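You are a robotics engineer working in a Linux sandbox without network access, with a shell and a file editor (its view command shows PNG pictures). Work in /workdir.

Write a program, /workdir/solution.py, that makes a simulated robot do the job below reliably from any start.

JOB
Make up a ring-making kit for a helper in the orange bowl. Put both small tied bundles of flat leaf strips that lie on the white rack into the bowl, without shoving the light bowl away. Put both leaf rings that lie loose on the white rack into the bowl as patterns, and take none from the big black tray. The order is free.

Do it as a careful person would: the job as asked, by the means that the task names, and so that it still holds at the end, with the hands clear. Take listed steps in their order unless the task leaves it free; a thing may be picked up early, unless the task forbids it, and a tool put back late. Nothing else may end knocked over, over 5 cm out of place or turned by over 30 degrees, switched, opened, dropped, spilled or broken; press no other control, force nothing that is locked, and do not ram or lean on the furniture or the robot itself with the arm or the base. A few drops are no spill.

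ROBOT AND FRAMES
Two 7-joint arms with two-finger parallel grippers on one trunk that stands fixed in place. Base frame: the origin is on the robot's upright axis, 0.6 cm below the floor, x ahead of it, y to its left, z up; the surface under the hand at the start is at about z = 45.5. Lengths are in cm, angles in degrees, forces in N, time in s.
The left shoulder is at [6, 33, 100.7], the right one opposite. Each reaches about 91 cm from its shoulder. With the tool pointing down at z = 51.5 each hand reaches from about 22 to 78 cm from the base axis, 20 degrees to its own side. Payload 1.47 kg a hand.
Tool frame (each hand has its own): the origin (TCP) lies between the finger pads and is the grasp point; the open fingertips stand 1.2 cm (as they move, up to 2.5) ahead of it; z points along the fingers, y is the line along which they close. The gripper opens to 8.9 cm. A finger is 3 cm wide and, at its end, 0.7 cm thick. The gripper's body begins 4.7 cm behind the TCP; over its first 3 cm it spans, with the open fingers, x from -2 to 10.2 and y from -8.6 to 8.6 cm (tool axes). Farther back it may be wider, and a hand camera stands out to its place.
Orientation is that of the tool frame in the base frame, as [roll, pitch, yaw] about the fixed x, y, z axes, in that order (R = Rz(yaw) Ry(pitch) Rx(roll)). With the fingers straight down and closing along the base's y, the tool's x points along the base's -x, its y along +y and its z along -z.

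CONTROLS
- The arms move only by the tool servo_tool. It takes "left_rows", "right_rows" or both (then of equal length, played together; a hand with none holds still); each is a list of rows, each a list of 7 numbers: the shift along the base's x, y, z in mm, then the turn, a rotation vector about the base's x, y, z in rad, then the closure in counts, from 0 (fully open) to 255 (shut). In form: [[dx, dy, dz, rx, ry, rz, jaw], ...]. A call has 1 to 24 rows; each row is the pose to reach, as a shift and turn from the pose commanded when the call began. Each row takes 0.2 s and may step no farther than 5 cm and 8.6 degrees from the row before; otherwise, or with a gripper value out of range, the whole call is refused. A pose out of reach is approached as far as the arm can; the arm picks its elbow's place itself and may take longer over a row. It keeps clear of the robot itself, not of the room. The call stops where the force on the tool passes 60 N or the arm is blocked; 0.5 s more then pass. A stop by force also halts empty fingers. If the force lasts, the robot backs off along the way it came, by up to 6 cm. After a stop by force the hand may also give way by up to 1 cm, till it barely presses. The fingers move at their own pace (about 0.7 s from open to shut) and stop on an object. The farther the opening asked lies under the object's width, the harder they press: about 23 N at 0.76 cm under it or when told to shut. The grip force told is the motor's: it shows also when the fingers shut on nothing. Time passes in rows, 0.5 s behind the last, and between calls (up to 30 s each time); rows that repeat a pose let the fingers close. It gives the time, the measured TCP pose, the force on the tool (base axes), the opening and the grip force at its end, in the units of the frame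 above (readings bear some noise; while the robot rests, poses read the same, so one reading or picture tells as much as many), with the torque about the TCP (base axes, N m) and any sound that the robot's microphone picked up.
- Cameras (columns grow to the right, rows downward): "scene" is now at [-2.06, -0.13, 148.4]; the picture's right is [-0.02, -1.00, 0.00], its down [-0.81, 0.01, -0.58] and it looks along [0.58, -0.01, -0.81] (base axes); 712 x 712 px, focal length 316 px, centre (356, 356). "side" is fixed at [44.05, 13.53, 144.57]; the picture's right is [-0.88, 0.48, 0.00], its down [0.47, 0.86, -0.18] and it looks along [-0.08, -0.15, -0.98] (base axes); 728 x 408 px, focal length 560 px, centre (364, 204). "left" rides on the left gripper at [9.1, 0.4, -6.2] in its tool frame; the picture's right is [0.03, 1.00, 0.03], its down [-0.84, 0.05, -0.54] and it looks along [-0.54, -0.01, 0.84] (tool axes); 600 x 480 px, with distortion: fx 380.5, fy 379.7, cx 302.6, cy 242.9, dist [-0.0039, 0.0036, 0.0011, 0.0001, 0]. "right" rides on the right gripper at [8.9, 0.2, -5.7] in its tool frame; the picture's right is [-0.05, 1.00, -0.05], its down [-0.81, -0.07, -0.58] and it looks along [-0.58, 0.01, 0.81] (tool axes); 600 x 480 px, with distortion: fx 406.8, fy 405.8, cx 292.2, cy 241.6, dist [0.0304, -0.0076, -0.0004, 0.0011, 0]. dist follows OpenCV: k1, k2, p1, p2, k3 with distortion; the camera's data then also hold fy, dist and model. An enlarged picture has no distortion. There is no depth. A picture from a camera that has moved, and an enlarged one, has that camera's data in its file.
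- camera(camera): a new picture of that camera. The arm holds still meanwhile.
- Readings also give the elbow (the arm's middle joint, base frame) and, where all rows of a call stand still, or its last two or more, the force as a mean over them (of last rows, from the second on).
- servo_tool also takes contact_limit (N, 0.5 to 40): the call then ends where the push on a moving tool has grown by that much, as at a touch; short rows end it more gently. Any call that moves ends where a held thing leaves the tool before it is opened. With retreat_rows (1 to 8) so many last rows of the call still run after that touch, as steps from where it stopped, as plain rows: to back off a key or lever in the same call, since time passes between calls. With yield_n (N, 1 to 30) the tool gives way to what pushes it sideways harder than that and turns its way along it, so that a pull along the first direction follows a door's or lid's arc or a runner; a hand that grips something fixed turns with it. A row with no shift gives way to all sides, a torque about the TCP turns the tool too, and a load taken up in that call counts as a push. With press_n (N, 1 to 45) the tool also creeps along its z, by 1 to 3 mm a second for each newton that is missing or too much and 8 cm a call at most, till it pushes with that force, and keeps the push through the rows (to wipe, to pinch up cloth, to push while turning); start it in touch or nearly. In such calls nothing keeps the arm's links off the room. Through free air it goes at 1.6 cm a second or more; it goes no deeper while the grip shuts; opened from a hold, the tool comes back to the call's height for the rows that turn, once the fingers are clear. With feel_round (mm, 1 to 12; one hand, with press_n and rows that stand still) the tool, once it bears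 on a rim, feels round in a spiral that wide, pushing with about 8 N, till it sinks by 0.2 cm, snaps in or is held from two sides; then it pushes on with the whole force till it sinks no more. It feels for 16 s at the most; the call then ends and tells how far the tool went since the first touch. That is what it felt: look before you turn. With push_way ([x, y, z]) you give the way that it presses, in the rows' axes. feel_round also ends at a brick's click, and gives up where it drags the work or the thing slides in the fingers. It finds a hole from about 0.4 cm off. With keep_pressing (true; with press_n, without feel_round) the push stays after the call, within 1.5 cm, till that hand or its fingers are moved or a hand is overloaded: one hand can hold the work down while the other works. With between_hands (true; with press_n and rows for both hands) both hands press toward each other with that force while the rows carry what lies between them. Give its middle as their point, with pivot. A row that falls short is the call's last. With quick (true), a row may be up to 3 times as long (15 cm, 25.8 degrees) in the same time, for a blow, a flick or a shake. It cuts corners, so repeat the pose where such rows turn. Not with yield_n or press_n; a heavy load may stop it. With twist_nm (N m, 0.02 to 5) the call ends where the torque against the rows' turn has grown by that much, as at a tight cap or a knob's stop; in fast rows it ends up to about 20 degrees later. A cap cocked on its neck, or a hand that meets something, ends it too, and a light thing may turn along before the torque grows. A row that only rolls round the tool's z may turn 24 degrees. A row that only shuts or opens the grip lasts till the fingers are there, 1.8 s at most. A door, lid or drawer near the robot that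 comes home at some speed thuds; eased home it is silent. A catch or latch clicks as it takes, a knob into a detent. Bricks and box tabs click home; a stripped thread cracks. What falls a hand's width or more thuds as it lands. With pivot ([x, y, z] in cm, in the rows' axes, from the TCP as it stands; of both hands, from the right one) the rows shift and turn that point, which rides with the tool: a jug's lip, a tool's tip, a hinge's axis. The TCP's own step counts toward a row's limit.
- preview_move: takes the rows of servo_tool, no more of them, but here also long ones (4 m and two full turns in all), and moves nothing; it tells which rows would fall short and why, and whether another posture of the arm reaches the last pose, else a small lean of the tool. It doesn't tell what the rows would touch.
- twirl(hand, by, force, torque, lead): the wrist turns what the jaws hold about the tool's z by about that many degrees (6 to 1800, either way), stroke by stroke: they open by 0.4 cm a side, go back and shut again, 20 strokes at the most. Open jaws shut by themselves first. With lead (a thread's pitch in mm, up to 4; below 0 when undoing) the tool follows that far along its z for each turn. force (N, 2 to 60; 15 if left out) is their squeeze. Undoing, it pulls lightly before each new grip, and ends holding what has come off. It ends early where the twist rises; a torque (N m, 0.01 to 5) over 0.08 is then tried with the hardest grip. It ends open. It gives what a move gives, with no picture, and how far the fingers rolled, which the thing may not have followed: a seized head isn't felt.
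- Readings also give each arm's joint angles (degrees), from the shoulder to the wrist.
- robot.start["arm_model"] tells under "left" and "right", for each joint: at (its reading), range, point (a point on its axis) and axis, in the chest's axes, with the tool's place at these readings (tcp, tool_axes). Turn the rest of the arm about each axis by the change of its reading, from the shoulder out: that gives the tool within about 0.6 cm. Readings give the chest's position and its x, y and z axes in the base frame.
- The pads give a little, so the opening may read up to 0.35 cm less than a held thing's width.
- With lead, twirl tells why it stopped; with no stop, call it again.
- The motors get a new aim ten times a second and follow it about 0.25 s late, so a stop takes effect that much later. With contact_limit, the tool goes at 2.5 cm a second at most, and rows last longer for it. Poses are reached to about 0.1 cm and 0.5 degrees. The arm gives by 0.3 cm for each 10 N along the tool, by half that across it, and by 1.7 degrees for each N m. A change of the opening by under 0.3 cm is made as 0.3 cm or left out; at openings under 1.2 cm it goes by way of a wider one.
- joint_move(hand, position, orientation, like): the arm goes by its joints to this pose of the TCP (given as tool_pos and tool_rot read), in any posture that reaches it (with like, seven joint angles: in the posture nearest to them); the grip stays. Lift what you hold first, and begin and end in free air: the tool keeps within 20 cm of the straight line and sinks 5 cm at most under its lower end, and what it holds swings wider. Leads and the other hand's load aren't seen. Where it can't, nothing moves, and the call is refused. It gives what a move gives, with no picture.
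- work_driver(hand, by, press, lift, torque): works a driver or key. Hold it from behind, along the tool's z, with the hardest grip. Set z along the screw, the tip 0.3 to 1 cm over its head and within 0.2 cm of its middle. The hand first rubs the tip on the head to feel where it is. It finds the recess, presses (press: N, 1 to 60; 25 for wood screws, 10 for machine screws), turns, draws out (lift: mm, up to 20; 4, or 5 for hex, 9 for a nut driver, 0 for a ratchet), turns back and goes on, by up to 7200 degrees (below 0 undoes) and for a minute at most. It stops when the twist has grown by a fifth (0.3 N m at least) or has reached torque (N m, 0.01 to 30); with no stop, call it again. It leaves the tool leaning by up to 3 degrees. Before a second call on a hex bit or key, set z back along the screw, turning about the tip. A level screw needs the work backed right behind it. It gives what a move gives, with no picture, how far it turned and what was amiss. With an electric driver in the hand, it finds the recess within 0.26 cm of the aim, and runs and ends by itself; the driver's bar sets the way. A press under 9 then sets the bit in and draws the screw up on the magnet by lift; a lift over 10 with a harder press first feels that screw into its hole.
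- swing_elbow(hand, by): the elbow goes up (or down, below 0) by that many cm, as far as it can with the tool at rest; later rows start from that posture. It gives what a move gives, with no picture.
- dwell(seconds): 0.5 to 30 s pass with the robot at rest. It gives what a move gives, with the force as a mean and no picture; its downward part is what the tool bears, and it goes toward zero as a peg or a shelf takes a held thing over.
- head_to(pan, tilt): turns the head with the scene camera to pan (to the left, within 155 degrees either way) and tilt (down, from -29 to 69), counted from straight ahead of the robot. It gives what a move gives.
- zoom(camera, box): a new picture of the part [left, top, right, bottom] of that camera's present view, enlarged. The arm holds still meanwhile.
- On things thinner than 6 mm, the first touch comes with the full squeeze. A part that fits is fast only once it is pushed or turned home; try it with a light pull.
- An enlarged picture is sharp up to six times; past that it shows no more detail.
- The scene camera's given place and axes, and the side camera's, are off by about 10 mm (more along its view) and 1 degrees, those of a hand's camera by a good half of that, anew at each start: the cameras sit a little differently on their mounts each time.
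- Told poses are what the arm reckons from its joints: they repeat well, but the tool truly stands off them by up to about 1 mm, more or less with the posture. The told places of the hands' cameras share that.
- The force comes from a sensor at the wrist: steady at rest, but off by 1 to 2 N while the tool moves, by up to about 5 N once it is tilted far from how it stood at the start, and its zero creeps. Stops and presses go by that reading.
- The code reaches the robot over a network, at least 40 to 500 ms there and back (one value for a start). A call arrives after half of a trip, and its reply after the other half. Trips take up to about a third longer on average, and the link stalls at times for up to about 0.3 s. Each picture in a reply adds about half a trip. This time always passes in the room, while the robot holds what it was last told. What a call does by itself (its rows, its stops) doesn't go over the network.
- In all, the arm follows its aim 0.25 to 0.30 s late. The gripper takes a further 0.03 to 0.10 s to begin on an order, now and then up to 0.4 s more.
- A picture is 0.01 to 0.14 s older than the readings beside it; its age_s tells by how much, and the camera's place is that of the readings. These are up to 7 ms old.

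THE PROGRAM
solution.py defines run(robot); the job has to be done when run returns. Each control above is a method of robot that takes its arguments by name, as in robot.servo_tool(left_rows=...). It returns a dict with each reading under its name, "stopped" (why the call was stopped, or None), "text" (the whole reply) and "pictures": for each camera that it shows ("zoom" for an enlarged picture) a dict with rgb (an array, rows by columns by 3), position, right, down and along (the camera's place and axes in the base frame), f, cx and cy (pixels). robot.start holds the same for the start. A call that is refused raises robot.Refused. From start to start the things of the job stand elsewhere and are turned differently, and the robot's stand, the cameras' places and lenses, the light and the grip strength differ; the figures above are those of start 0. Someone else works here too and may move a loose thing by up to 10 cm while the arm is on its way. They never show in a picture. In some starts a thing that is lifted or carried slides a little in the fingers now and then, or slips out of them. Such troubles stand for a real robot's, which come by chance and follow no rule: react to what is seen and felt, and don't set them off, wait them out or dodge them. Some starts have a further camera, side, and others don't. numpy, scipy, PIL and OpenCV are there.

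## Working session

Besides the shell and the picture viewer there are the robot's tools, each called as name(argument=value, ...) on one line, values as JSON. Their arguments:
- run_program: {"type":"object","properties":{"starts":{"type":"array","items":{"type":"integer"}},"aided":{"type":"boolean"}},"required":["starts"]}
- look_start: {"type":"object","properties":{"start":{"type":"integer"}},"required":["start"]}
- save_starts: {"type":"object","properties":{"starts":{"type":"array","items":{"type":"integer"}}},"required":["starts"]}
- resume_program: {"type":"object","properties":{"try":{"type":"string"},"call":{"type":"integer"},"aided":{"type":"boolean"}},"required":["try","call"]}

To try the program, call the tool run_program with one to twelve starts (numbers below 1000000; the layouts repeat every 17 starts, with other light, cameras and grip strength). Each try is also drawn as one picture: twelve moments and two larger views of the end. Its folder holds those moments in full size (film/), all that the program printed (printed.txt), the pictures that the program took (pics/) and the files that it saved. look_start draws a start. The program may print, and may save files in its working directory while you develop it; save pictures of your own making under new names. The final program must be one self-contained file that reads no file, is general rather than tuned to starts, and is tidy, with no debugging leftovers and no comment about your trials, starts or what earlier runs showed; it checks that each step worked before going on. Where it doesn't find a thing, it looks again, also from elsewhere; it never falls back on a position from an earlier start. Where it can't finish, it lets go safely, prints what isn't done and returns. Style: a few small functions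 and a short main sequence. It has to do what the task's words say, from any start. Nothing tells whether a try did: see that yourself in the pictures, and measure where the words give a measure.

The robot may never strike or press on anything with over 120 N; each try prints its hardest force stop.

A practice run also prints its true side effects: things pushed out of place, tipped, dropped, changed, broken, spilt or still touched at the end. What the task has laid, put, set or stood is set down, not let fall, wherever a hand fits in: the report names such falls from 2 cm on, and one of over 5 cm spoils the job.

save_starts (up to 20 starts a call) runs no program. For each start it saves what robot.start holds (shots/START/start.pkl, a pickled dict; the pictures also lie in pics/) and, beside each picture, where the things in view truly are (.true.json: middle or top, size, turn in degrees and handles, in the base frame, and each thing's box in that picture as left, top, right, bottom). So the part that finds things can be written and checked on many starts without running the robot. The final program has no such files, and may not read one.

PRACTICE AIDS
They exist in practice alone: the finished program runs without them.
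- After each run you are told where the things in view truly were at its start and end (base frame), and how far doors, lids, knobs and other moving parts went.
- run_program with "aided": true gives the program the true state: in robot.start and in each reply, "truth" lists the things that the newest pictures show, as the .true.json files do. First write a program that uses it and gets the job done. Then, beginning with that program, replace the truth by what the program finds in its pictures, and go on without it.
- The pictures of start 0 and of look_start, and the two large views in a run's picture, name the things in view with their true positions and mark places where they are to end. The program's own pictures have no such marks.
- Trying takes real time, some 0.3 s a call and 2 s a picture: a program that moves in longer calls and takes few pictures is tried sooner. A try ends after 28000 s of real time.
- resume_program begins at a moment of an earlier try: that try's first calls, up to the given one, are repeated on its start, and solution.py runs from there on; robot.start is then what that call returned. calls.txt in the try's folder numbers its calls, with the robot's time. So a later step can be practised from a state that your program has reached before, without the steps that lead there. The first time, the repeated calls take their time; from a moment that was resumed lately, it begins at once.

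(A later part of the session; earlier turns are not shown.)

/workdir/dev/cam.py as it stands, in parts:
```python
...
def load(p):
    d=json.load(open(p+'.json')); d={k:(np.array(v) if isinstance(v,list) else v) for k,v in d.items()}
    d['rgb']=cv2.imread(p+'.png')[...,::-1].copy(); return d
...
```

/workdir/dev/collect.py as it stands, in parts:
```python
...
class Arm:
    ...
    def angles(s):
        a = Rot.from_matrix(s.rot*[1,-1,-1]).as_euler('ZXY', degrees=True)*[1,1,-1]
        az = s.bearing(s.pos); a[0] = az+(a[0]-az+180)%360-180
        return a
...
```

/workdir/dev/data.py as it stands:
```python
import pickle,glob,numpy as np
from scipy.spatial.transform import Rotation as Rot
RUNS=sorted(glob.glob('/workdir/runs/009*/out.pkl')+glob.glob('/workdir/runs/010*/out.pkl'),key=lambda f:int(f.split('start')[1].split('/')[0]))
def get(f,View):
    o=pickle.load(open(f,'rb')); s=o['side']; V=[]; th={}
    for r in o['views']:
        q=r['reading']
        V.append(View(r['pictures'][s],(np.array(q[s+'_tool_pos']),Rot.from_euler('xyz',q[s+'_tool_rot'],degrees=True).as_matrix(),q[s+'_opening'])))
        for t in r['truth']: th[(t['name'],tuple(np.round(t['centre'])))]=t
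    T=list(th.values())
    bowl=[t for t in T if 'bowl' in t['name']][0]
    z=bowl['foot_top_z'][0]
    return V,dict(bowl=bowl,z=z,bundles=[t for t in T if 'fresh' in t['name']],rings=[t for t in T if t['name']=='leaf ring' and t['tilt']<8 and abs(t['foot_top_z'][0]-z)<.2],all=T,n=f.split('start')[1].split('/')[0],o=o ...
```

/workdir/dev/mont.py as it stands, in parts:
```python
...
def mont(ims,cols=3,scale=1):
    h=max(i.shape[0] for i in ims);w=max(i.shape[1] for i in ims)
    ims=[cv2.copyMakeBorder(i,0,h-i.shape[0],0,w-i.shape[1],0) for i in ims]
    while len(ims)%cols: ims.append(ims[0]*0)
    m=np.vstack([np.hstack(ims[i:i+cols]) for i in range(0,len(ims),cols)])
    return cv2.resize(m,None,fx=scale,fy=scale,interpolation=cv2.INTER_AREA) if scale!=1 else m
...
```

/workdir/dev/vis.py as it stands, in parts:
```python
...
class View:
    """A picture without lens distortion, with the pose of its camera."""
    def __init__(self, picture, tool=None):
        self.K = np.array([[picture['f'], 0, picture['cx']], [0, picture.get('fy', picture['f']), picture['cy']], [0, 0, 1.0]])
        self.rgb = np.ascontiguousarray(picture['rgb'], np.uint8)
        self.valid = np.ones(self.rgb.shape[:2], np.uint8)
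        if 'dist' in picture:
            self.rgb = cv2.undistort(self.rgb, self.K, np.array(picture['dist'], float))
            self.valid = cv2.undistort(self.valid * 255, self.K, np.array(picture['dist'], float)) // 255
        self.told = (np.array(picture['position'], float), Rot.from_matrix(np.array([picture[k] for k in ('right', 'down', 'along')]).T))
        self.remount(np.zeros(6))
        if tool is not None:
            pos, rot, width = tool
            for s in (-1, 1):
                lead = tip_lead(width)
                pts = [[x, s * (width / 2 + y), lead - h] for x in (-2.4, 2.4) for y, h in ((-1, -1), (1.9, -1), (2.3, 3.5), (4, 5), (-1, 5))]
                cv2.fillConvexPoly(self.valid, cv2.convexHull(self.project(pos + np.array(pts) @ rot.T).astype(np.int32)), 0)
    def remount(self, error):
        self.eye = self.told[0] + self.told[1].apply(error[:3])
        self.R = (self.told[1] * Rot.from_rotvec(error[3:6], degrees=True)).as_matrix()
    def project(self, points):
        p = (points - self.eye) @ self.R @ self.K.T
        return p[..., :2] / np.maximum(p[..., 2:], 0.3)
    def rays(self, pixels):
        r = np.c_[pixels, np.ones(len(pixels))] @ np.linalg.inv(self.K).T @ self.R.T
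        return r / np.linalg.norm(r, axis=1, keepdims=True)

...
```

View /workdir/pics/m.png

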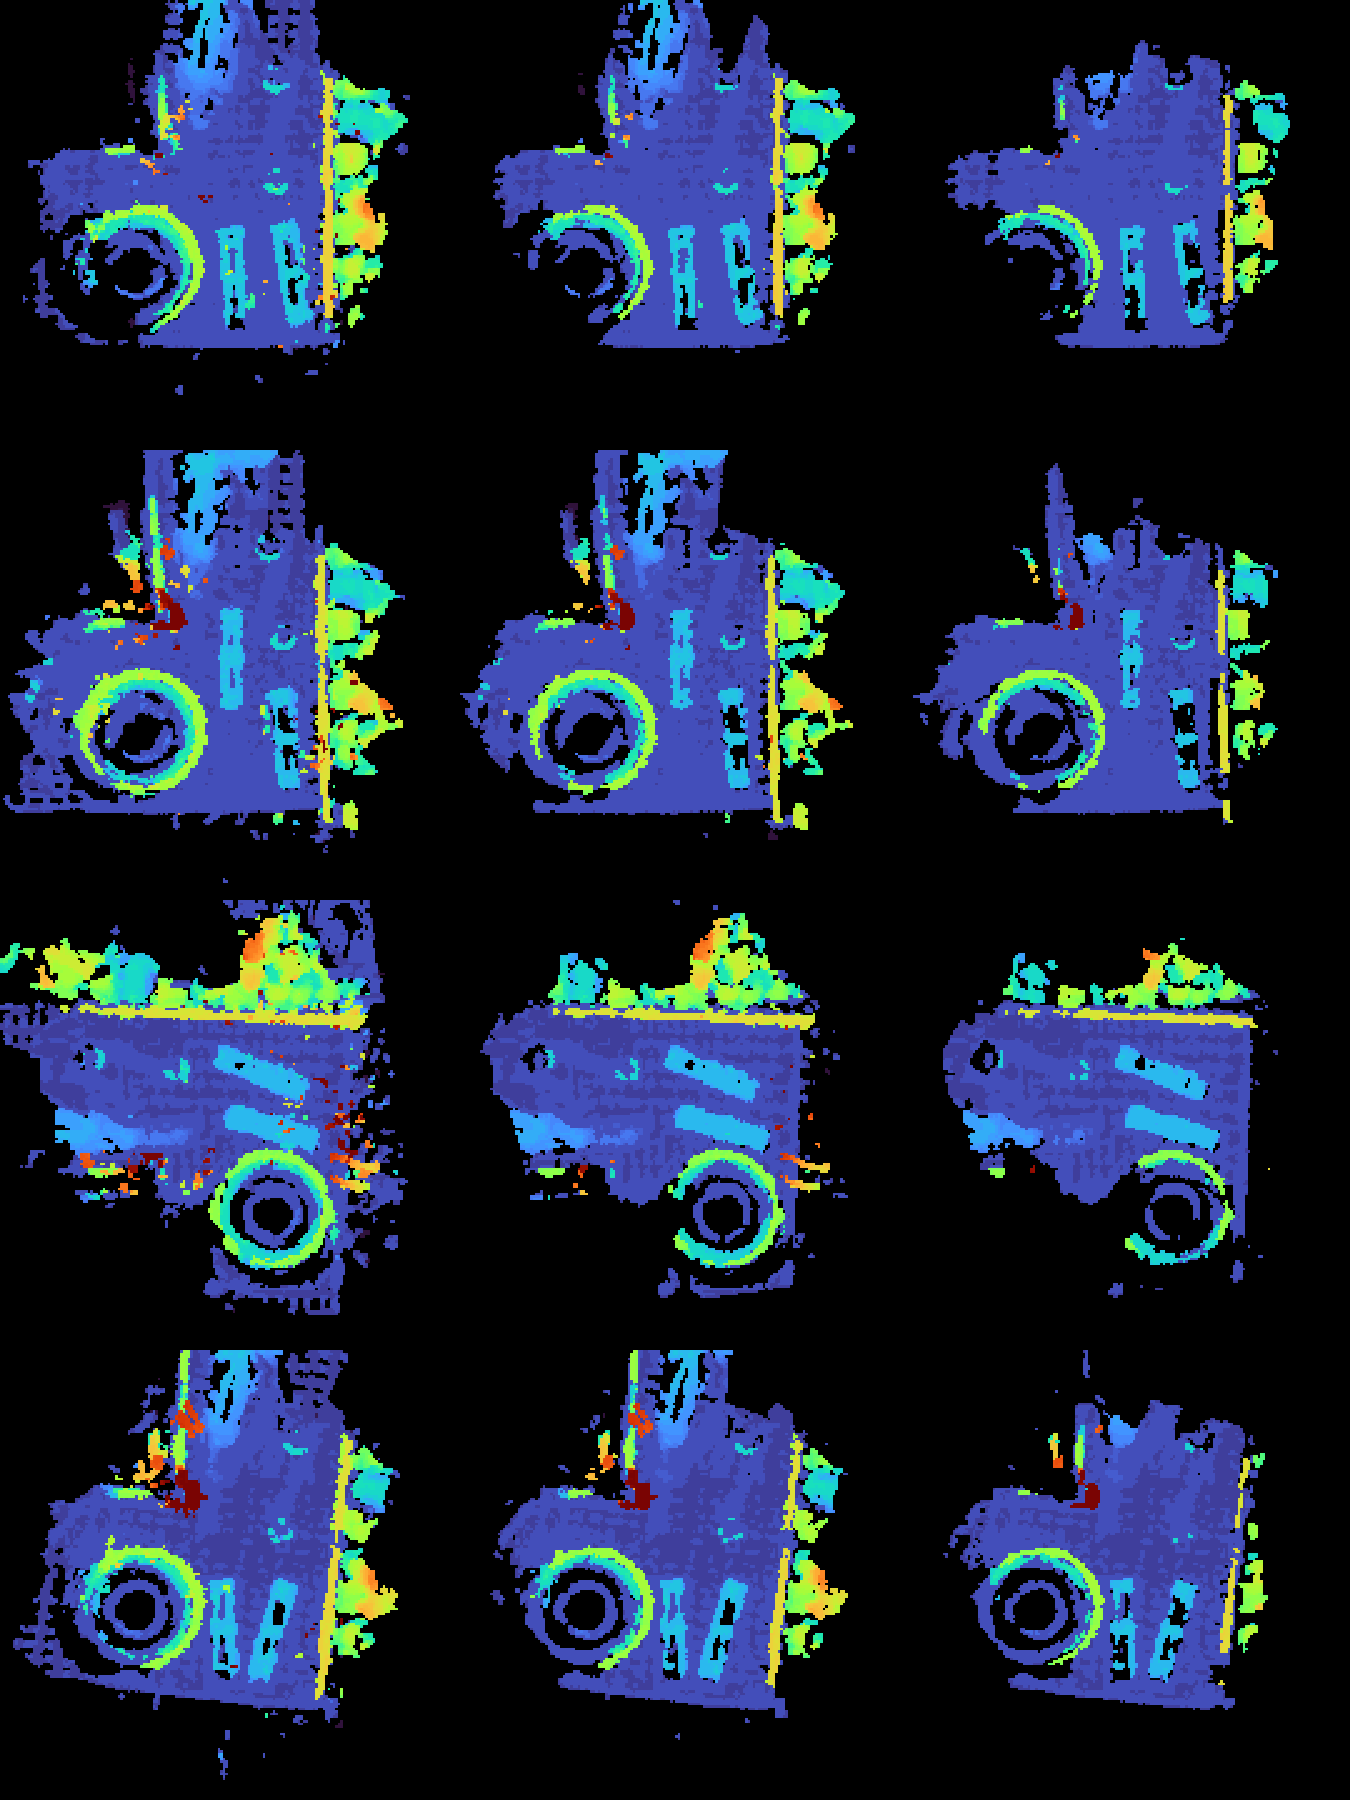

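```bash
cd /workdir/dev; cat > t3.py <<'E'
from vis import *; from data import *; import time,sys; from mont import mont
ims=[]
for f in RUNS:
    V,T=get(f,View)
    ws=[]
    for v in V:
        im=cv2.GaussianBlur(v.rgb.astype(np.float32),(0,0),1); mn=im.min(2)
        m=(mn>np.percentile(mn,92))&(im.max(2)<250); w=np.median(im[m],0); ws.append(w/w.mean())
    print(T['n'],np.round(np.median(ws,0),3),np.round(np.std(ws,0),3),V[0].K[0,0])
    if T['n'] in ('0','2','3','5','8','11'):
        v=V[7]; im=cv2.GaussianBlur(v.rgb.astype(np.float32),(0,0),1)/ws[7]
        r,g,b=im.transpose(2,0,1); s=g+15
        ims+=[(255*(np.clip(im,0,255)/255)**.7).astype(np.uint8)[...,::-1]]
        ims+=[cv2.applyColorMap(np.clip(((g-.75*r-.25*b)/s+.1)*600,0,255).astype(np.uint8),cv2.COLORMAP_TURBO)]
cv2.imwrite('../pics/m.png',mont(ims,4,.8))
E
python3 t3.py
```

```text
0 [1.022 1.005 0.973] [0.003 0.002 0.003] 406.8
1 [1.001 1.005 0.993] [0.003 0.001 0.003] 439.7
2 [1.015 1.002 0.983] [0.004 0.012 0.011] 358.7
3 [1.034 1.055 0.912] [0.005 0.016 0.018] 365.4
4 [1.015 1.027 0.958] [0.003 0.003 0.004] 366.5
5 [1.009 0.999 0.991] [0.001 0.014 0.013] 363.2
7 [1.032 0.993 0.977] [0.005 0.012 0.013] 411.4
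8 [1.007 0.995 1.   ] [0.004 0.013 0.015] 415.7
10 [1.044 0.995 0.961] [0.003 0.004 0.005] 397.3
11 [1.002 0.991 1.008] [0.002 0.001 0.003] 409.8
13 [1.047 0.985 0.968] [0.002 0.    0.002] 422.8
15 [1.057 0.969 0.973] [0.003 0.002 0.002] 386.5
16 [1.017 1.013 0.97 ] [0.004 0.    0.004] 440.1
```

View /workdir/pics/m.png

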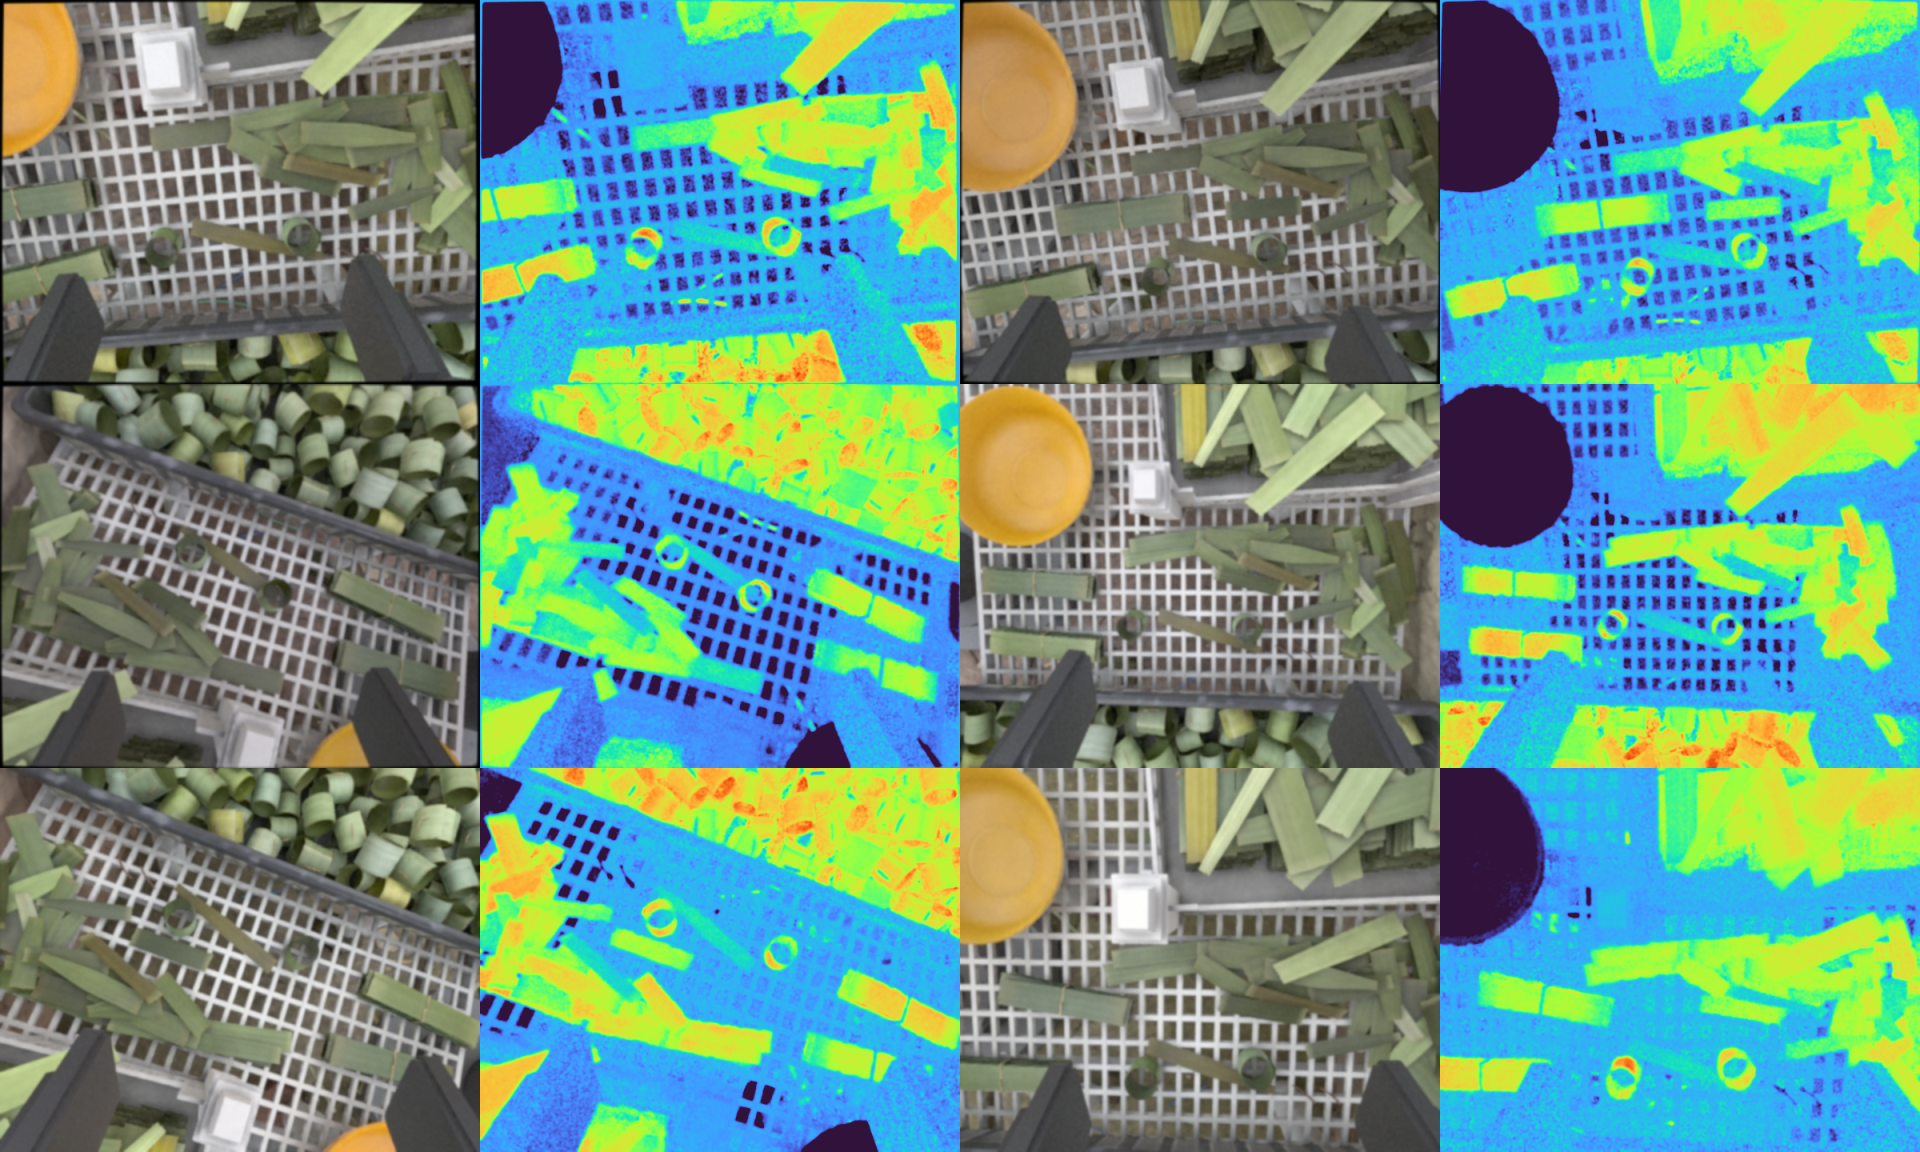

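```bash
cd /workdir/dev; cat > p1.py <<'E'
"""Put the two loose leaf rings and the two tied strip bundles into the orange bowl.

Lengths are in cm and angles in degrees, in the base frame. A tool pose is
[x, y, z, heading, roll, pitch]: heading is where the hand's camera stands out to,
roll tilts the closing line, and pitch swings the fingers toward the heading.
"""
import itertools
from dataclasses import dataclass, replace

import cv2
import numpy as np
from scipy import ndimage
from scipy.optimize import least_squares, minimize
from scipy.spatial.transform import Rotation

UP = np.array([0.0, 0.0, 1.0])
FULL_OPENING = 8.89
CAMERA_ON_TOOL, CAMERA_TILT = np.array([9.0, 0.0, -6.0]), 34.0
SURVEY_HEIGHT = 40.0
# Length, width and height of the things, for a bowl of 10 cm radius; refined in the pictures.
SIZES = {"ring": np.array([4.1, 4.1, 3.4]), "bundle": np.array([16.6, 3.6, 2.6])}


class Trouble(Exception):
    """A step did not work out."""


# ---------------------------------------------------------------- geometry

def unit(degrees):
    return np.array([np.cos(np.radians(degrees)), np.sin(np.radians(degrees)), 0.0])


def bearing(vector):
    return np.degrees(np.arctan2(vector[..., 1], vector[..., 0]))


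def wrap(degrees):
    return (degrees + 180) % 360 - 180


def turn(angles):
    return Rotation.from_euler("ZXY", np.asarray(angles) * [1, 1, -1], degrees=True).as_matrix()


def tool_axes(pose):
    return turn(pose[..., 3:]) * [1, -1, -1]


def tip_lead(opening):
    """How far the fingertips stand ahead of the TCP."""
    return np.interp(opening, [0, 2, 3.7, 5.4, 6.8, 8.9], [2.45, 2.5, 2.4, 2.2, 1.9, 1.2])


def lattice(*axes):
    return np.stack(np.meshgrid(*axes, indexing="ij"), -1).reshape(-1, len(axes))


# ---------------------------------------------------------------- pictures

class View:
    """A picture without lens distortion, with the pose of its camera."""

    def __init__(self, picture):
        self.lens = np.array([[picture["f"], 0, picture["cx"]],
                              [0, picture.get("fy", picture["f"]), picture["cy"]], [0, 0, 1.0]])
        distortion = np.array(picture.get("dist", np.zeros(5)), float)
        rgb = np.ascontiguousarray(picture["rgb"], np.uint8)
        self.rgb = cv2.undistort(rgb, self.lens, distortion)
        self.valid = cv2.undistort(np.full(rgb.shape[:2], 255, np.uint8), self.lens, distortion) // 255
        self.told_eye = np.array(picture["position"], float)
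        self.told_turn = Rotation.from_matrix(np.array([picture[k] for k in ("right", "down", "along")]).T)
        self.remount(np.zeros(6))

    def remount(self, error):
        self.eye = self.told_eye + self.told_turn.apply(error[:3])
        self.axes = (self.told_turn * Rotation.from_rotvec(error[3:], degrees=True)).as_matrix()

    def mask_fingers(self, pose, opening):
        for side in (-1, 1):
            corners = [[x, side * (opening / 2 + y), tip_lead(opening) - back] for x in (-2.3, 2.3)
                       for y, back in ((-0.8, -0.8), (1.7, -0.8), (2.2, 3.5), (4, 5), (-0.8, 5))]
            pixels = self.project(pose[:3] + corners @ tool_axes(pose).T)
            cv2.fillConvexPoly(self.valid, cv2.convexHull(pixels.astype(np.int32)), 0)

    def white(self):
        """The colour cast, from the palest pixels."""
        pixels = self.rgb[self.rgb.max(2) < 250].astype(float)
        pale = np.median(pixels[pixels.min(1) >= np.percentile(pixels.min(1), 92)], 0) + 1
        return pale / pale.mean()

    def classify(self, white):
        rgb = cv2.GaussianBlur((self.rgb / white).astype(np.float32), (0, 0), 0.9)
        red, green, blue = cv2.split(rgb)
        hue, saturation, value = cv2.split(cv2.cvtColor(rgb, cv2.COLOR_RGB2HSV))
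        self.greenness = (green - 0.75 * red - 0.25 * blue) / (green + 15)
        self.leaf = np.clip((self.greenness - 0.035) / 0.08, 0, 1)
        self.orange = (hue > 12) & (hue < 52) & (saturation > 0.55) & (value > 55)
        self.leaf[self.orange] = 0
        self.light = np.log(rgb.mean(2) + 20)
        return self

    def project(self, points):
        pixels = (points - self.eye) @ self.axes @ self.lens.T
        return pixels[..., :2] / np.maximum(pixels[..., 2:], 0.3)

    def rays(self, pixels):
        rays = np.c_[pixels, np.ones(len(pixels))] @ np.linalg.inv(self.lens).T @ self.axes.T
        return rays / np.linalg.norm(rays, axis=1, keepdims=True)

    def on_level(self, pixels, z):
        rays = self.rays(pixels)
        return self.eye + rays * ((z - self.eye[2]) / np.minimum(rays[:, 2], -0.05))[:, None]

    def level_map(self, z):
        """The homography from x, y at height z to pixels."""
        return self.lens @ self.axes.T @ np.c_[np.eye(3)[:, :2], z * UP - self.eye]


def sample(image, pixels):
    return cv2.remap(np.asarray(image, np.float32), pixels.astype(np.float32), None, cv2.INTER_LINEAR)


def blend(views, images, points):
    """The mean of the views' images at a grid of points."""
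    total = count = 0
    for view, image in zip(views, images):
        pixels = view.project(points)
        seen = sample(view.valid, pixels)
        total, count = total + seen * sample(image, pixels), count + seen
    return total / np.maximum(count, min(len(views), 1.5))


def level_grid(centre, reach, cell, heading=0.0):
    """Points round a centre; the first index runs along the heading, the second to its left."""
    steps = np.arange(-round(reach / cell), round(reach / cell) + 1) * cell
    return centre + steps[:, None, None] * unit(heading) + steps[None, :, None] * unit(heading + 90)


def mount_error(views):
    """The shift and turn of a hand's camera that make its pictures agree with one another."""
    sift = cv2.SIFT_create(2500, contrastThreshold=0.015)
    found = [(v, *sift.detectAndCompute(cv2.cvtColor(v.rgb, cv2.COLOR_RGB2GRAY), v.valid)) for v in views]
    pairs = []
    for (a, keys_a, looks_a), (b, keys_b, looks_b) in itertools.combinations(found, 2):
        if 4 < np.linalg.norm(a.eye - b.eye) < 28 and min(len(keys_a), len(keys_b)) > 10:
            matches = [keys_a[m.queryIdx].pt + keys_b[m.trainIdx].pt
                       for m, other in cv2.BFMatcher().knnMatch(looks_a, looks_b, k=2)
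                       if m.distance < 0.75 * other.distance]
            pairs.append((a, b, np.reshape(matches, (-1, 4))))

    def misses(error):
        for view in views:
            view.remount(error)
        out = [0.5 * error]
        for a, b, pixels in pairs:
            normals = np.cross(a.rays(pixels[:, :2]), b.eye - a.eye)
            out.append(400 * np.sum(normals * b.rays(pixels[:, 2:]), 1) / np.linalg.norm(normals, axis=1))
        return np.concatenate(out)

    error = np.zeros(6)
    for scale in (8, 3, 1):
        error = least_squares(misses, error, loss="cauchy", f_scale=scale).x
    return error


# ---------------------------------------------------------------- the bowl and the workplace

@dataclass
class Bowl:
    top: np.ndarray  # the middle of the rim
    radius: float


def orange_outlines(view):
    mask = cv2.morphologyEx(view.orange.astype(np.uint8), cv2.MORPH_OPEN, np.ones((3, 3)))
    return [c[:, 0] for c in cv2.findContours(mask, cv2.RETR_EXTERNAL, cv2.CHAIN_APPROX_NONE)[0] if len(c) > 60]


def spot_bowl(view, z):
    """The roundest orange patch of a bowl's size in a head picture, put at height z."""
    best, best_fill = None, 0.65
    for outline in orange_outlines(view):
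        flat = view.on_level(outline, z)[:, :2].astype(np.float32)
        centre, radius = cv2.minEnclosingCircle(flat)
        fill = cv2.contourArea(flat) / (np.pi * radius ** 2)
        if 6.5 < radius < 13 and np.hypot(*centre) < 100 and fill > best_fill:
            best, best_fill = Bowl(np.r_[centre, z], radius), fill
    return best


def spot_tray(view, bowl):
    """A point amid the tray's near rim, and the heading across it: a long dark band
    with the pale rack before it and nothing but leaves behind it."""
    cell, reach = 0.5, 75
    grey = view.greenness < 0.05
    around = sample(view.light, view.project(level_grid(bowl.top, 22, cell)))
    bright = np.percentile(around, 93)
    cues = [grey & (view.light > bright - 0.5) & (view.greenness > -0.04), grey & (view.light < bright - 0.7), view.leaf]
    best = (-np.inf, None, None)
    for heading in range(0, 360, 2):
        grid = level_grid(bowl.top, reach, cell, heading)[round((reach + 5) / cell):, 50:-50]
        pixels = view.project(grid)
        pale, dark, leaf = (cv2.blur(sample(cue, pixels), (round(50 / cell), 1)) for cue in cues)

        def band(cue, start, end):
            return np.roll(cv2.blur(cue, (1, round((end - start) / cell))), -round((start + end) / 2 / cell), 0)

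        score = band(pale, -9, -3) * band(dark, 0, 1) * np.maximum(band(leaf - 3 * pale, 2, 26), 0) ** 2
        at = np.unravel_index(np.argmax(score[:round(40 / cell)]), score.shape)
        if score[at] > best[0]:
            best = (score[at], grid[at], heading)
    return best[1:]


def fit_bowl(views, guess, known_size=False):
    """The rim's circle from the edges of the orange patches; None if too little of it shows."""
    edges = []
    for view in views:
        inner = cv2.erode(view.valid, np.ones((7, 7)), borderValue=0)
        patches = [o for o in orange_outlines(view) if cv2.contourArea(o) > 1500 and
                   np.linalg.norm(view.on_level(o, guess.top[2]).mean(0) - guess.top) < 18]
        if patches:
            pixels = np.concatenate(patches)
            hull = cv2.polylines(np.zeros_like(inner), [cv2.convexHull(pixels)], True, 1, 5)
            edges.append((view, pixels[(inner * hull)[pixels[:, 1], pixels[:, 0]] > 0]))
    if sum(len(pixels) for _, pixels in edges) < 80:
        return None
    start = np.r_[guess.top, guess.radius]

    def spokes(free):
        circle = np.r_[free, start[len(free):]]
        return np.concatenate([v.on_level(pixels, circle[2]) for v, pixels in edges]) - circle[:3], circle

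    def misses(free):
        lines, circle = spokes(free)
        return np.linalg.norm(lines, axis=1) - circle[3]

    free = start[:2 if known_size else 4]
    for scale in (3, 0.6, 0.15):
        free = least_squares(misses, free, loss="cauchy", f_scale=scale).x
    lines, circle = spokes(free)
    arc = 10 * len(np.unique(bearing(lines[abs(misses(free)) < 0.35]) // 10))
    return Bowl(circle[:3], circle[3]) if arc >= 100 and 7 < circle[3] < 13 else None


def rack_height(views, centre, bowl):
    """The level under the bowl's rim at which the rack's bars coincide in all views."""
    bars = [v.light - cv2.GaussianBlur(v.light, (0, 0), 10) for v in views]
    levels = bowl.top[2] - np.arange(3.5, 10, 0.08)
    return max(levels, key=lambda z: np.var(blend(views, bars, level_grid(np.r_[centre[:2], z], 12, 0.2))))


def stereo_heights(view, others, floor):
    """The height of what each pixel of the halved view shows; NaN where the others don't confirm it."""
    def halved(image):
        return cv2.resize(image.astype(np.float32), None, fx=0.5, fy=0.5, interpolation=cv2.INTER_AREA)

    def mean(image):
        return cv2.blur(image, (5, 5))

    half = np.array([[0.5, 0, -0.25], [0, 0.5, -0.25], [0, 0, 1]])
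    own = halved(view.light) - 4
    own_mean, own_spread = mean(own), mean(own * own) - mean(own) ** 2
    layers = [(other, halved(other.light) - 4, halved(other.valid)) for other in others]
    best, heights = np.full_like(own, 0.6), np.full_like(own, np.nan)
    for z in floor + SURVEY_HEIGHT - 1 / np.linspace(1 / (SURVEY_HEIGHT + 1), 1 / (SURVEY_HEIGHT - 19), 100):
        first = second = np.zeros_like(own)
        for other, *images in layers:
            warp = half @ other.level_map(z) @ np.linalg.inv(half @ view.level_map(z))
            light, seen = (cv2.warpPerspective(image, warp, own.shape[::-1], flags=cv2.INTER_LINEAR | cv2.WARP_INVERSE_MAP)
                           for image in images)
            level = mean(light)
            likeness = 2 * (mean(light * own) - level * own_mean) / (mean(light * light) - level ** 2 + own_spread + 1e-4)
            likeness *= mean(seen) > 0.99
            first, second = np.maximum(first, likeness), np.maximum(second, np.minimum(first, likeness))
        score = mean(first + second) / 2 + (0.15 if abs(z - floor) < 0.4 else 0)
        heights[score > best] = z
        best = np.maximum(best, score)
    return np.where(mean(halved(view.valid)) > 0.99, heights, np.nan)


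def point_cloud(views, floor):
    """Surface points, and for each the number of views that agree on it."""
    maps = [stereo_heights(v, sorted(views, key=lambda o: np.linalg.norm(o.eye - v.eye))[1:6], floor) for v in views]
    points = np.concatenate([v.on_level(np.argwhere(np.isfinite(m))[:, ::-1] * 2 + 0.5, m[np.isfinite(m)])
                             for v, m in zip(views, maps)])
    votes = sum(abs(ndimage.map_coordinates(m, v.project(points).T[::-1] / 2 - 0.25, order=0) - points[:, 2]) < 0.45
                for v, m in zip(views, maps))
    return points[votes >= 2], votes[votes >= 2]


def fit_tray(points, floor, rim, heading):
    """Refine the tray's near rim: the longest level line of points near the rough one.
    Gives a point on its outer top edge and the heading across it."""
    near = points[(abs((points - rim) @ unit(heading)) < 7) & (abs(points[:, 2] - floor - 8.5) < 3.5)] - rim
    best = (0, None, None)
    for angle in heading + np.arange(-10, 10.1, 0.5):
        cells = np.c_[near @ unit(angle), near[:, 2] + rim[2] - floor, near @ unit(angle + 90)]
        counts, (across, high, _) = np.histogramdd(cells, (np.arange(-7, 7, 0.25), np.arange(5, 12, 0.25), np.arange(-40, 40, 1.5)))
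        length = np.minimum(ndimage.uniform_filter(counts, (3, 3, 1)), 0.5).sum(2)
        i, j = np.unravel_index(np.argmax(length), length.shape)
        if length[i, j] > best[0]:
            best = (length[i, j], angle, cells[(abs(cells[:, 0] - across[i]) < 1.5) & (abs(cells[:, 1] - high[j] - 0.12) < 0.5)])
    length, angle, cells = best
    if length < 5:
        raise Trouble("the tray's rim is not in the pictures")
    edge = rim + unit(angle) * (np.median(cells[:, 0]) - 0.1)
    return np.r_[edge[:2], floor + np.median(cells[:, 1])], angle


class Site:
    """The workplace as measured: rack height, bowl, tray rim, and the height of all that stands round."""
    CELL, REACH, TALL = 0.5, 60, 19.0

    def __init__(self, views, bowl, rim, heading):
        self.bowl = fit_bowl(views, bowl)
        if self.bowl is None:
            raise Trouble("the bowl is not in the hand's pictures")
        self.floor = rack_height(views, rim - 12 * unit(heading), self.bowl)
        points, votes = point_cloud(views, self.floor)
        self.rim, self.heading = fit_tray(points[votes >= 3], self.floor, rim, heading)
        self.centre = np.r_[(self.rim - 15 * unit(self.heading))[:2], self.floor]
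        self.grid = level_grid(self.centre, self.REACH, self.CELL)
        self.relief = self.map_relief(points, votes)

    def cells(self, points):
        index = np.rint((points[..., :2] - self.grid[0, 0, :2]) / self.CELL).astype(int)
        return tuple(np.moveaxis(np.clip(index, 0, len(self.grid) - 1), -1, 0))

    def past_rim(self, points):
        return (points - self.rim) @ unit(self.heading)

    def from_bowl(self, points):
        return np.linalg.norm((points - self.bowl.top)[..., :2], axis=-1)

    def map_relief(self, points, votes):
        """Heights over the rack of the crate, the plants and the wall; what wasn't seen counts as tall."""
        heights = points[:, 2] - self.floor
        low, relief = np.zeros(self.grid.shape[:2], bool), np.zeros(self.grid.shape[:2])
        low[self.cells(points[heights < 4.2])] = True
        low = ndimage.binary_opening(ndimage.binary_closing(low, iterations=2), iterations=2)
        high = (heights > 4.2) & (votes >= 3)
        np.maximum.at(relief, self.cells(points[high]), heights[high])
        back = back_of(self.bowl, self.rim, self.heading)
        front = np.percentile(self.grid[low] @ back, 1)
        known = ((self.grid @ back < front + 3) | (self.past_rim(self.grid) > -2)
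                 | (self.from_bowl(self.grid) < self.bowl.radius + 1.5))
        blocked = ndimage.binary_opening(~(low | known), iterations=5)
        overhang = ndimage.binary_dilation(blocked, iterations=8) & ~known & (relief > 0)
        blocked = ndimage.binary_closing(np.pad(blocked | overhang, 6, "edge"), iterations=6)[6:-6, 6:-6]
        return np.where(blocked & ~known, self.TALL, 0.0)


def back_of(bowl, rim, heading):
    """The direction along the tray's rim from the bowl's end of the rack to the other."""
    along = unit(heading + 90)
    return along * np.sign((rim - bowl.top) @ along)


# ---------------------------------------------------------------- rings and bundles

@dataclass
class Thing:
    kind: str
    centre: np.ndarray
    angles: np.ndarray  # heading, roll and pitch; a roll of 90 lays it on its side
    size: np.ndarray
    score: float = 0.0

    def corners(self):
        if self.kind == "ring":
            shape = np.array([unit(a) + z * UP for a in range(0, 360, 20) for z in (-1, 1)])
        else:
            shape = lattice((-1, 1), (-1, 1), (-1, 1))
        return self.centre + (shape * self.size / 2) @ turn(self.angles).T


def outline_score(views, corners):
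    """How well a convex shape's outline has leaf just inside it and an edge on it; 1 at best."""
    total = count = 0
    for view in views:
        hull = cv2.convexHull(view.project(corners).astype(np.float32))[:, 0]
        sides = np.roll(hull, -1, 0) - hull
        lengths = np.linalg.norm(sides, axis=1) + 1e-6
        ends = np.cumsum(lengths)
        stops = (np.arange(60) + 0.5) / 60 * ends[-1]
        side = np.searchsorted(ends, stops)
        ways = sides[side] / lengths[side, None]
        outline = hull[side] + ways * (stops - ends[side] + lengths[side])[:, None]
        outward = ways[:, ::-1] * [1, -1] * 0.22 * view.lens[0, 0] / np.linalg.norm(corners.mean(0) - view.eye)
        (leaf, beside), (light, light_beside), (seen, seen_beside) = sample(
            view.layers, np.stack([outline - outward, outline + outward])).transpose(2, 0, 1)
        edge = np.clip(leaf - beside + np.minimum(abs(light - light_beside), 0.4), 0, 1)
        total += np.sum(seen * seen_beside * (leaf * edge - 0.5 * (1 - leaf)))
        count += np.sum(seen * seen_beside)
    return total / max(count, 35 * min(len(views), 3))


def settle(views, thing, floor, resize=True):
    """Shift, turn and scale a thing that rests on the rack till its outline fits the views."""
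    def changed(step):
        size = thing.size * (1 + 0.1 * np.tanh(step[3]) * resize)
        centre = np.r_[thing.centre[:2] + step[:2], floor + abs(turn(thing.angles)[2]) @ size / 2]
        return replace(thing, centre=centre, size=size, angles=thing.angles + [100 / size[0] * step[2], 0, 0])

    fit = minimize(lambda step: -outline_score(views, changed(step).corners()), np.zeros(4), method="Nelder-Mead",
                   options={"initial_simplex": np.r_[np.zeros((1, 4)), 0.5 * np.eye(4)] - 0.1, "xatol": 0.04, "fatol": 0.003, "maxfev": 120})
    return replace(changed(fit.x), score=-fit.fun)


def tie_offset(views, bundle, reach=3.0):
    """Where the string crosses a bundle's upper face, from its middle, and how clearly."""
    axes = turn(bundle.angles)
    up = 1 + np.argmax(abs(axes[2, 1:]))
    top = bundle.centre + axes[:, up] * np.sign(axes[2, up]) * bundle.size[up] / 2
    along = np.arange(-reach - 1, reach + 1, 0.05)
    across = np.linspace(-0.25, 0.25, 9) * bundle.size[3 - up]
    face = blend(views, [v.greenness for v in views], top + along[:, None, None] * axes[:, 0] + across[:, None] * axes[:, 3 - up])
    dip = ndimage.grey_closing(face, (21, 1)) - face
    dip = ndimage.gaussian_filter1d(np.median(ndimage.maximum_filter(dip, (7, 1)), 1), 3)[20:-20]
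    return along[20 + np.argmax(dip)], dip.max()


def peaks(score, spacing, count):
    tops = np.argwhere((score == ndimage.maximum_filter(score, spacing)) & (score > 0.12))
    return sorted(map(tuple, tops), key=lambda at: -score[at])[:count]


def rough_things(views, site, kind):
    """Likely places on the open rack, by matching a footprint to the leaf colour."""
    cell, size = 0.25, SIZES[kind] * site.bowl.radius / 10
    grid = level_grid(site.centre + 0.6 * size[2] * UP, 42, cell)
    leaf = blend(views, [v.leaf for v in views], grid)
    on_rack = (site.past_rim(grid) < 0) & (site.relief[site.cells(grid)] == 0) & (site.from_bowl(grid) > site.bowl.radius - 0.5)
    leaf[(site.past_rim(grid) > 1.5) | (site.from_bowl(grid) < site.bowl.radius - 2)] = 0
    patch = level_grid(np.zeros(3), size[0] / 2 + 2, cell)
    headings = np.arange(0, 180, 6) if kind == "bundle" else [0]
    scores = []
    for heading in headings:
        beyond = np.max(abs(patch @ turn([heading, 0, 0])) - size / 2, -1)
        if kind == "ring":
            beyond = np.linalg.norm(patch, axis=-1) - size[0] / 2 - 0.2
        inside, around = (beyond < 0) & (beyond > -1.0), (beyond > 0.6) & (beyond < 1.6)
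        scores.append(cv2.filter2D(leaf, -1, inside / inside.sum() - 0.9 * around / around.sum()) * on_rack)
    for at in peaks(np.max(scores, 0), 13, 10):
        heading = headings[np.argmax([score[at] for score in scores])]
        on_side = [heading] if kind == "bundle" else [0, 45, 90, 135]
        yield [Thing(kind, grid[at], np.array(angles, float), size) for angles in [(heading, 0, 0)] + [(h, 90, 0) for h in on_side]]


def find_things(views, site, kind):
    """The rings or bundles on the open rack, the surest first."""
    found = []
    for guesses in rough_things(views, site, kind):
        clear = [v for v in views if site.in_sight(v.eye, guesses[0].centre)]
        if len(clear) < 2:
            continue
        thing = max((settle(clear, guess, site.floor) for guess in guesses), key=lambda t: t.score - 0.0003 * t.angles[1])
        if kind == "bundle":
            offset, clarity = tie_offset(clear, thing)
            thing.tie = (offset, clarity)
        found.append(thing)
    found.sort(key=lambda t: -t.score)
    return [t for i, t in enumerate(found) if all(np.linalg.norm(t.centre - o.centre) > 2.5 for o in found[:i])]
E
python3 - <<'E'
s=open('p1.py').read()
s=s.replace("""        self.light = np.log(rgb.mean(2) + 20)
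""","""        self.light = np.log(rgb.mean(2) + 20)
        self.layers = np.dstack([self.leaf, self.light, self.valid])
""").replace("""    def map_relief(""","""    def in_sight(self, eye, point):
        \"\"\"Whether neither the tray nor the bowl hides a point.\"\"\"
        def at_height(z):
            return point + (eye - point) * (z - point[2]) / (eye[2] - point[2])

        return self.past_rim(at_height(self.rim[2])) < -1 and self.from_bowl(at_height(self.bowl.top[2])) > self.bowl.radius + 0.5

    def map_relief(""")
open('p1.py','w').write(s)
E
cat > t4.py <<'E'
from p1 import *; import pickle,glob,time,json
from data import RUNS
for f in RUNS+sorted(glob.glob('../shots/*/start.pkl')):
    o=pickle.load(open(f,'rb')); st=o.get('start',o)
    v=View((o['scene'] if 'views' in o else o)['pictures']['scene']); v.classify(v.white()); t=time.time()
    b=spot_bowl(v,49)
    if b is None: print(f,'no bowl'); continue
    rim,h=spot_tray(v,b)
    print(f.split('/')[-2],b.top[:2].round(1),round(b.radius,1),h,((rim-b.top)@unit(h)).round(1),((rim-b.top)@unit(h+90)).round(1),v.white().round(2),round(time.time()-t,1))
E
python3 t4.py
```

```text
009_start0 [41.  19.3] 10.9 268 31.5 42.0 [1. 1. 1.] 0.5
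010_start1 [34.8 15.7] 10.1 270 31.0 13.5 [0.92 1.02 1.05] 0.5
010_start2 [39.7 11.6] 10.4 270 29.0 10.5 [0.99 0.99 1.02] 0.5
010_start3 [35.6 20.2] 10.0 272 29.5 21.5 [0.98 1.01 1.  ] 0.5
010_start4 [40.1 12.8] 9.4 266 28.0 14.0 [0.99 1.01 1.  ] 0.5
010_start5 [35.1 12.9] 8.8 270 25.5 14.0 [0.96 0.97 1.07] 0.5
010_start7 [33.6 23.4] 9.8 272 30.0 42.5 [0.94 1.02 1.03] 0.5
009_start8 [38.7 21.7] 9.1 276 28.5 14.0 [0.96 0.99 1.04] 0.5
009_start10 [39.2 35.6] 9.9 312 5.0 49.0 [0.97 1.03 1.  ] 0.5
010_start11 [37.3 18.7] 9.5 264 30.5 46.0 [1.03 1.   0.97] 0.5
010_start13 [33.5  9. ] 10.6 266 31.0 28.5 [0.93 1.02 1.05] 0.5
010_start15 [41.7 11.4] 10.8 266 32.0 16.0 [0.96 0.99 1.05] 0.5
010_start16 [37.  10.7] 9.9 268 31.5 46.5 [0.98 1.   1.01] 0.5
0 [40.9 19.3] 10.8 270 32.5 22.0 [1.02 1.   0.98] 0.5
1 [35.  15.7] 10.1 270 31.0 13.5 [0.94 1.02 1.04] 0.5
10 [39.2 35.5] 9.9 340 20.5 49.5 [0.96 1.03 1.  ] 0.5
11 [37.3 18.7] 9.5 264 30.5 12.0 [1.03 1.   0.97] 0.5
12 [38.8 13.4] 9.9 326 10.0 -48.5 [0.98 1.02 1.  ] 0.5
13 [33.6  9. ] 10.5 324 10.5 -50.0 [0.96 1.03 1.01] 0.5
14 [34.3 17.8] 10.3 334 5.0 -50.0 [0.98 1.02 1.  ] 0.5
15 [41.7 11.4] 10.8 228 24.0 45.5 [0.96 1.   1.04] 0.5
16 [37.  10.7] 9.9 270 32.5 29.0 [0.98 1.01 1.01] 0.5
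17 [38.6 20.3] 10.7 328 5.0 -47.5 [0.94 1.03 1.03] 0.5
18 [34.8 15.2] 10.1 272 31.5 9.0 [0.98 1.   1.01] 0.5
19 [39.5 14.6] 10.7 270 29.0 18.0 [0.96 1.01 1.04] 0.6
2 [39.6 11.6] 10.4 324 10.5 -50.0 [0.99 0.99 1.02] 0.6
23 [36.  13.3] 9.4 332 7.0 -49.0 [0.97 0.97 1.06] 0.5
27 [39.9 35.9] 9.8 338 20.5 49.5 [0.97 1.01 1.02] 0.5
3 [35.7 20.2] 10.0 272 29.5 13.0 [0.98 1.01 1.  ] 0.5
4 [40.2 12.8] 9.2 326 7.5 -50.0 [0.99 1.01 1.01] 0.5
40 [33.6 14.4] 8.9 336 5.0 -50.0 [0.98 0.99 1.03] 0.4
44 [40.1 36.6] 9.8 358 30.0 11.0 [1.02 0.96 1.01] 0.5
5 [35.  12.9] 8.7 336 5.0 -50.0 [0.98 0.97 1.05] 0.5
61 [40.6 36.8] 10.0 358 31.5 38.5 [1.02 0.96 1.02] 0.5
7 [33.6 23.4] 9.8 336 5.0 -48.0 [0.94 1.02 1.03] 0.5
8 [38.7 21.7] 9.1 342 5.0 -50.0 [0.97 1.   1.04] 0.5
9 [40.3 16.6] 10.2 328 9.5 -50.0 [0.93 1.03 1.03] 0.5
```

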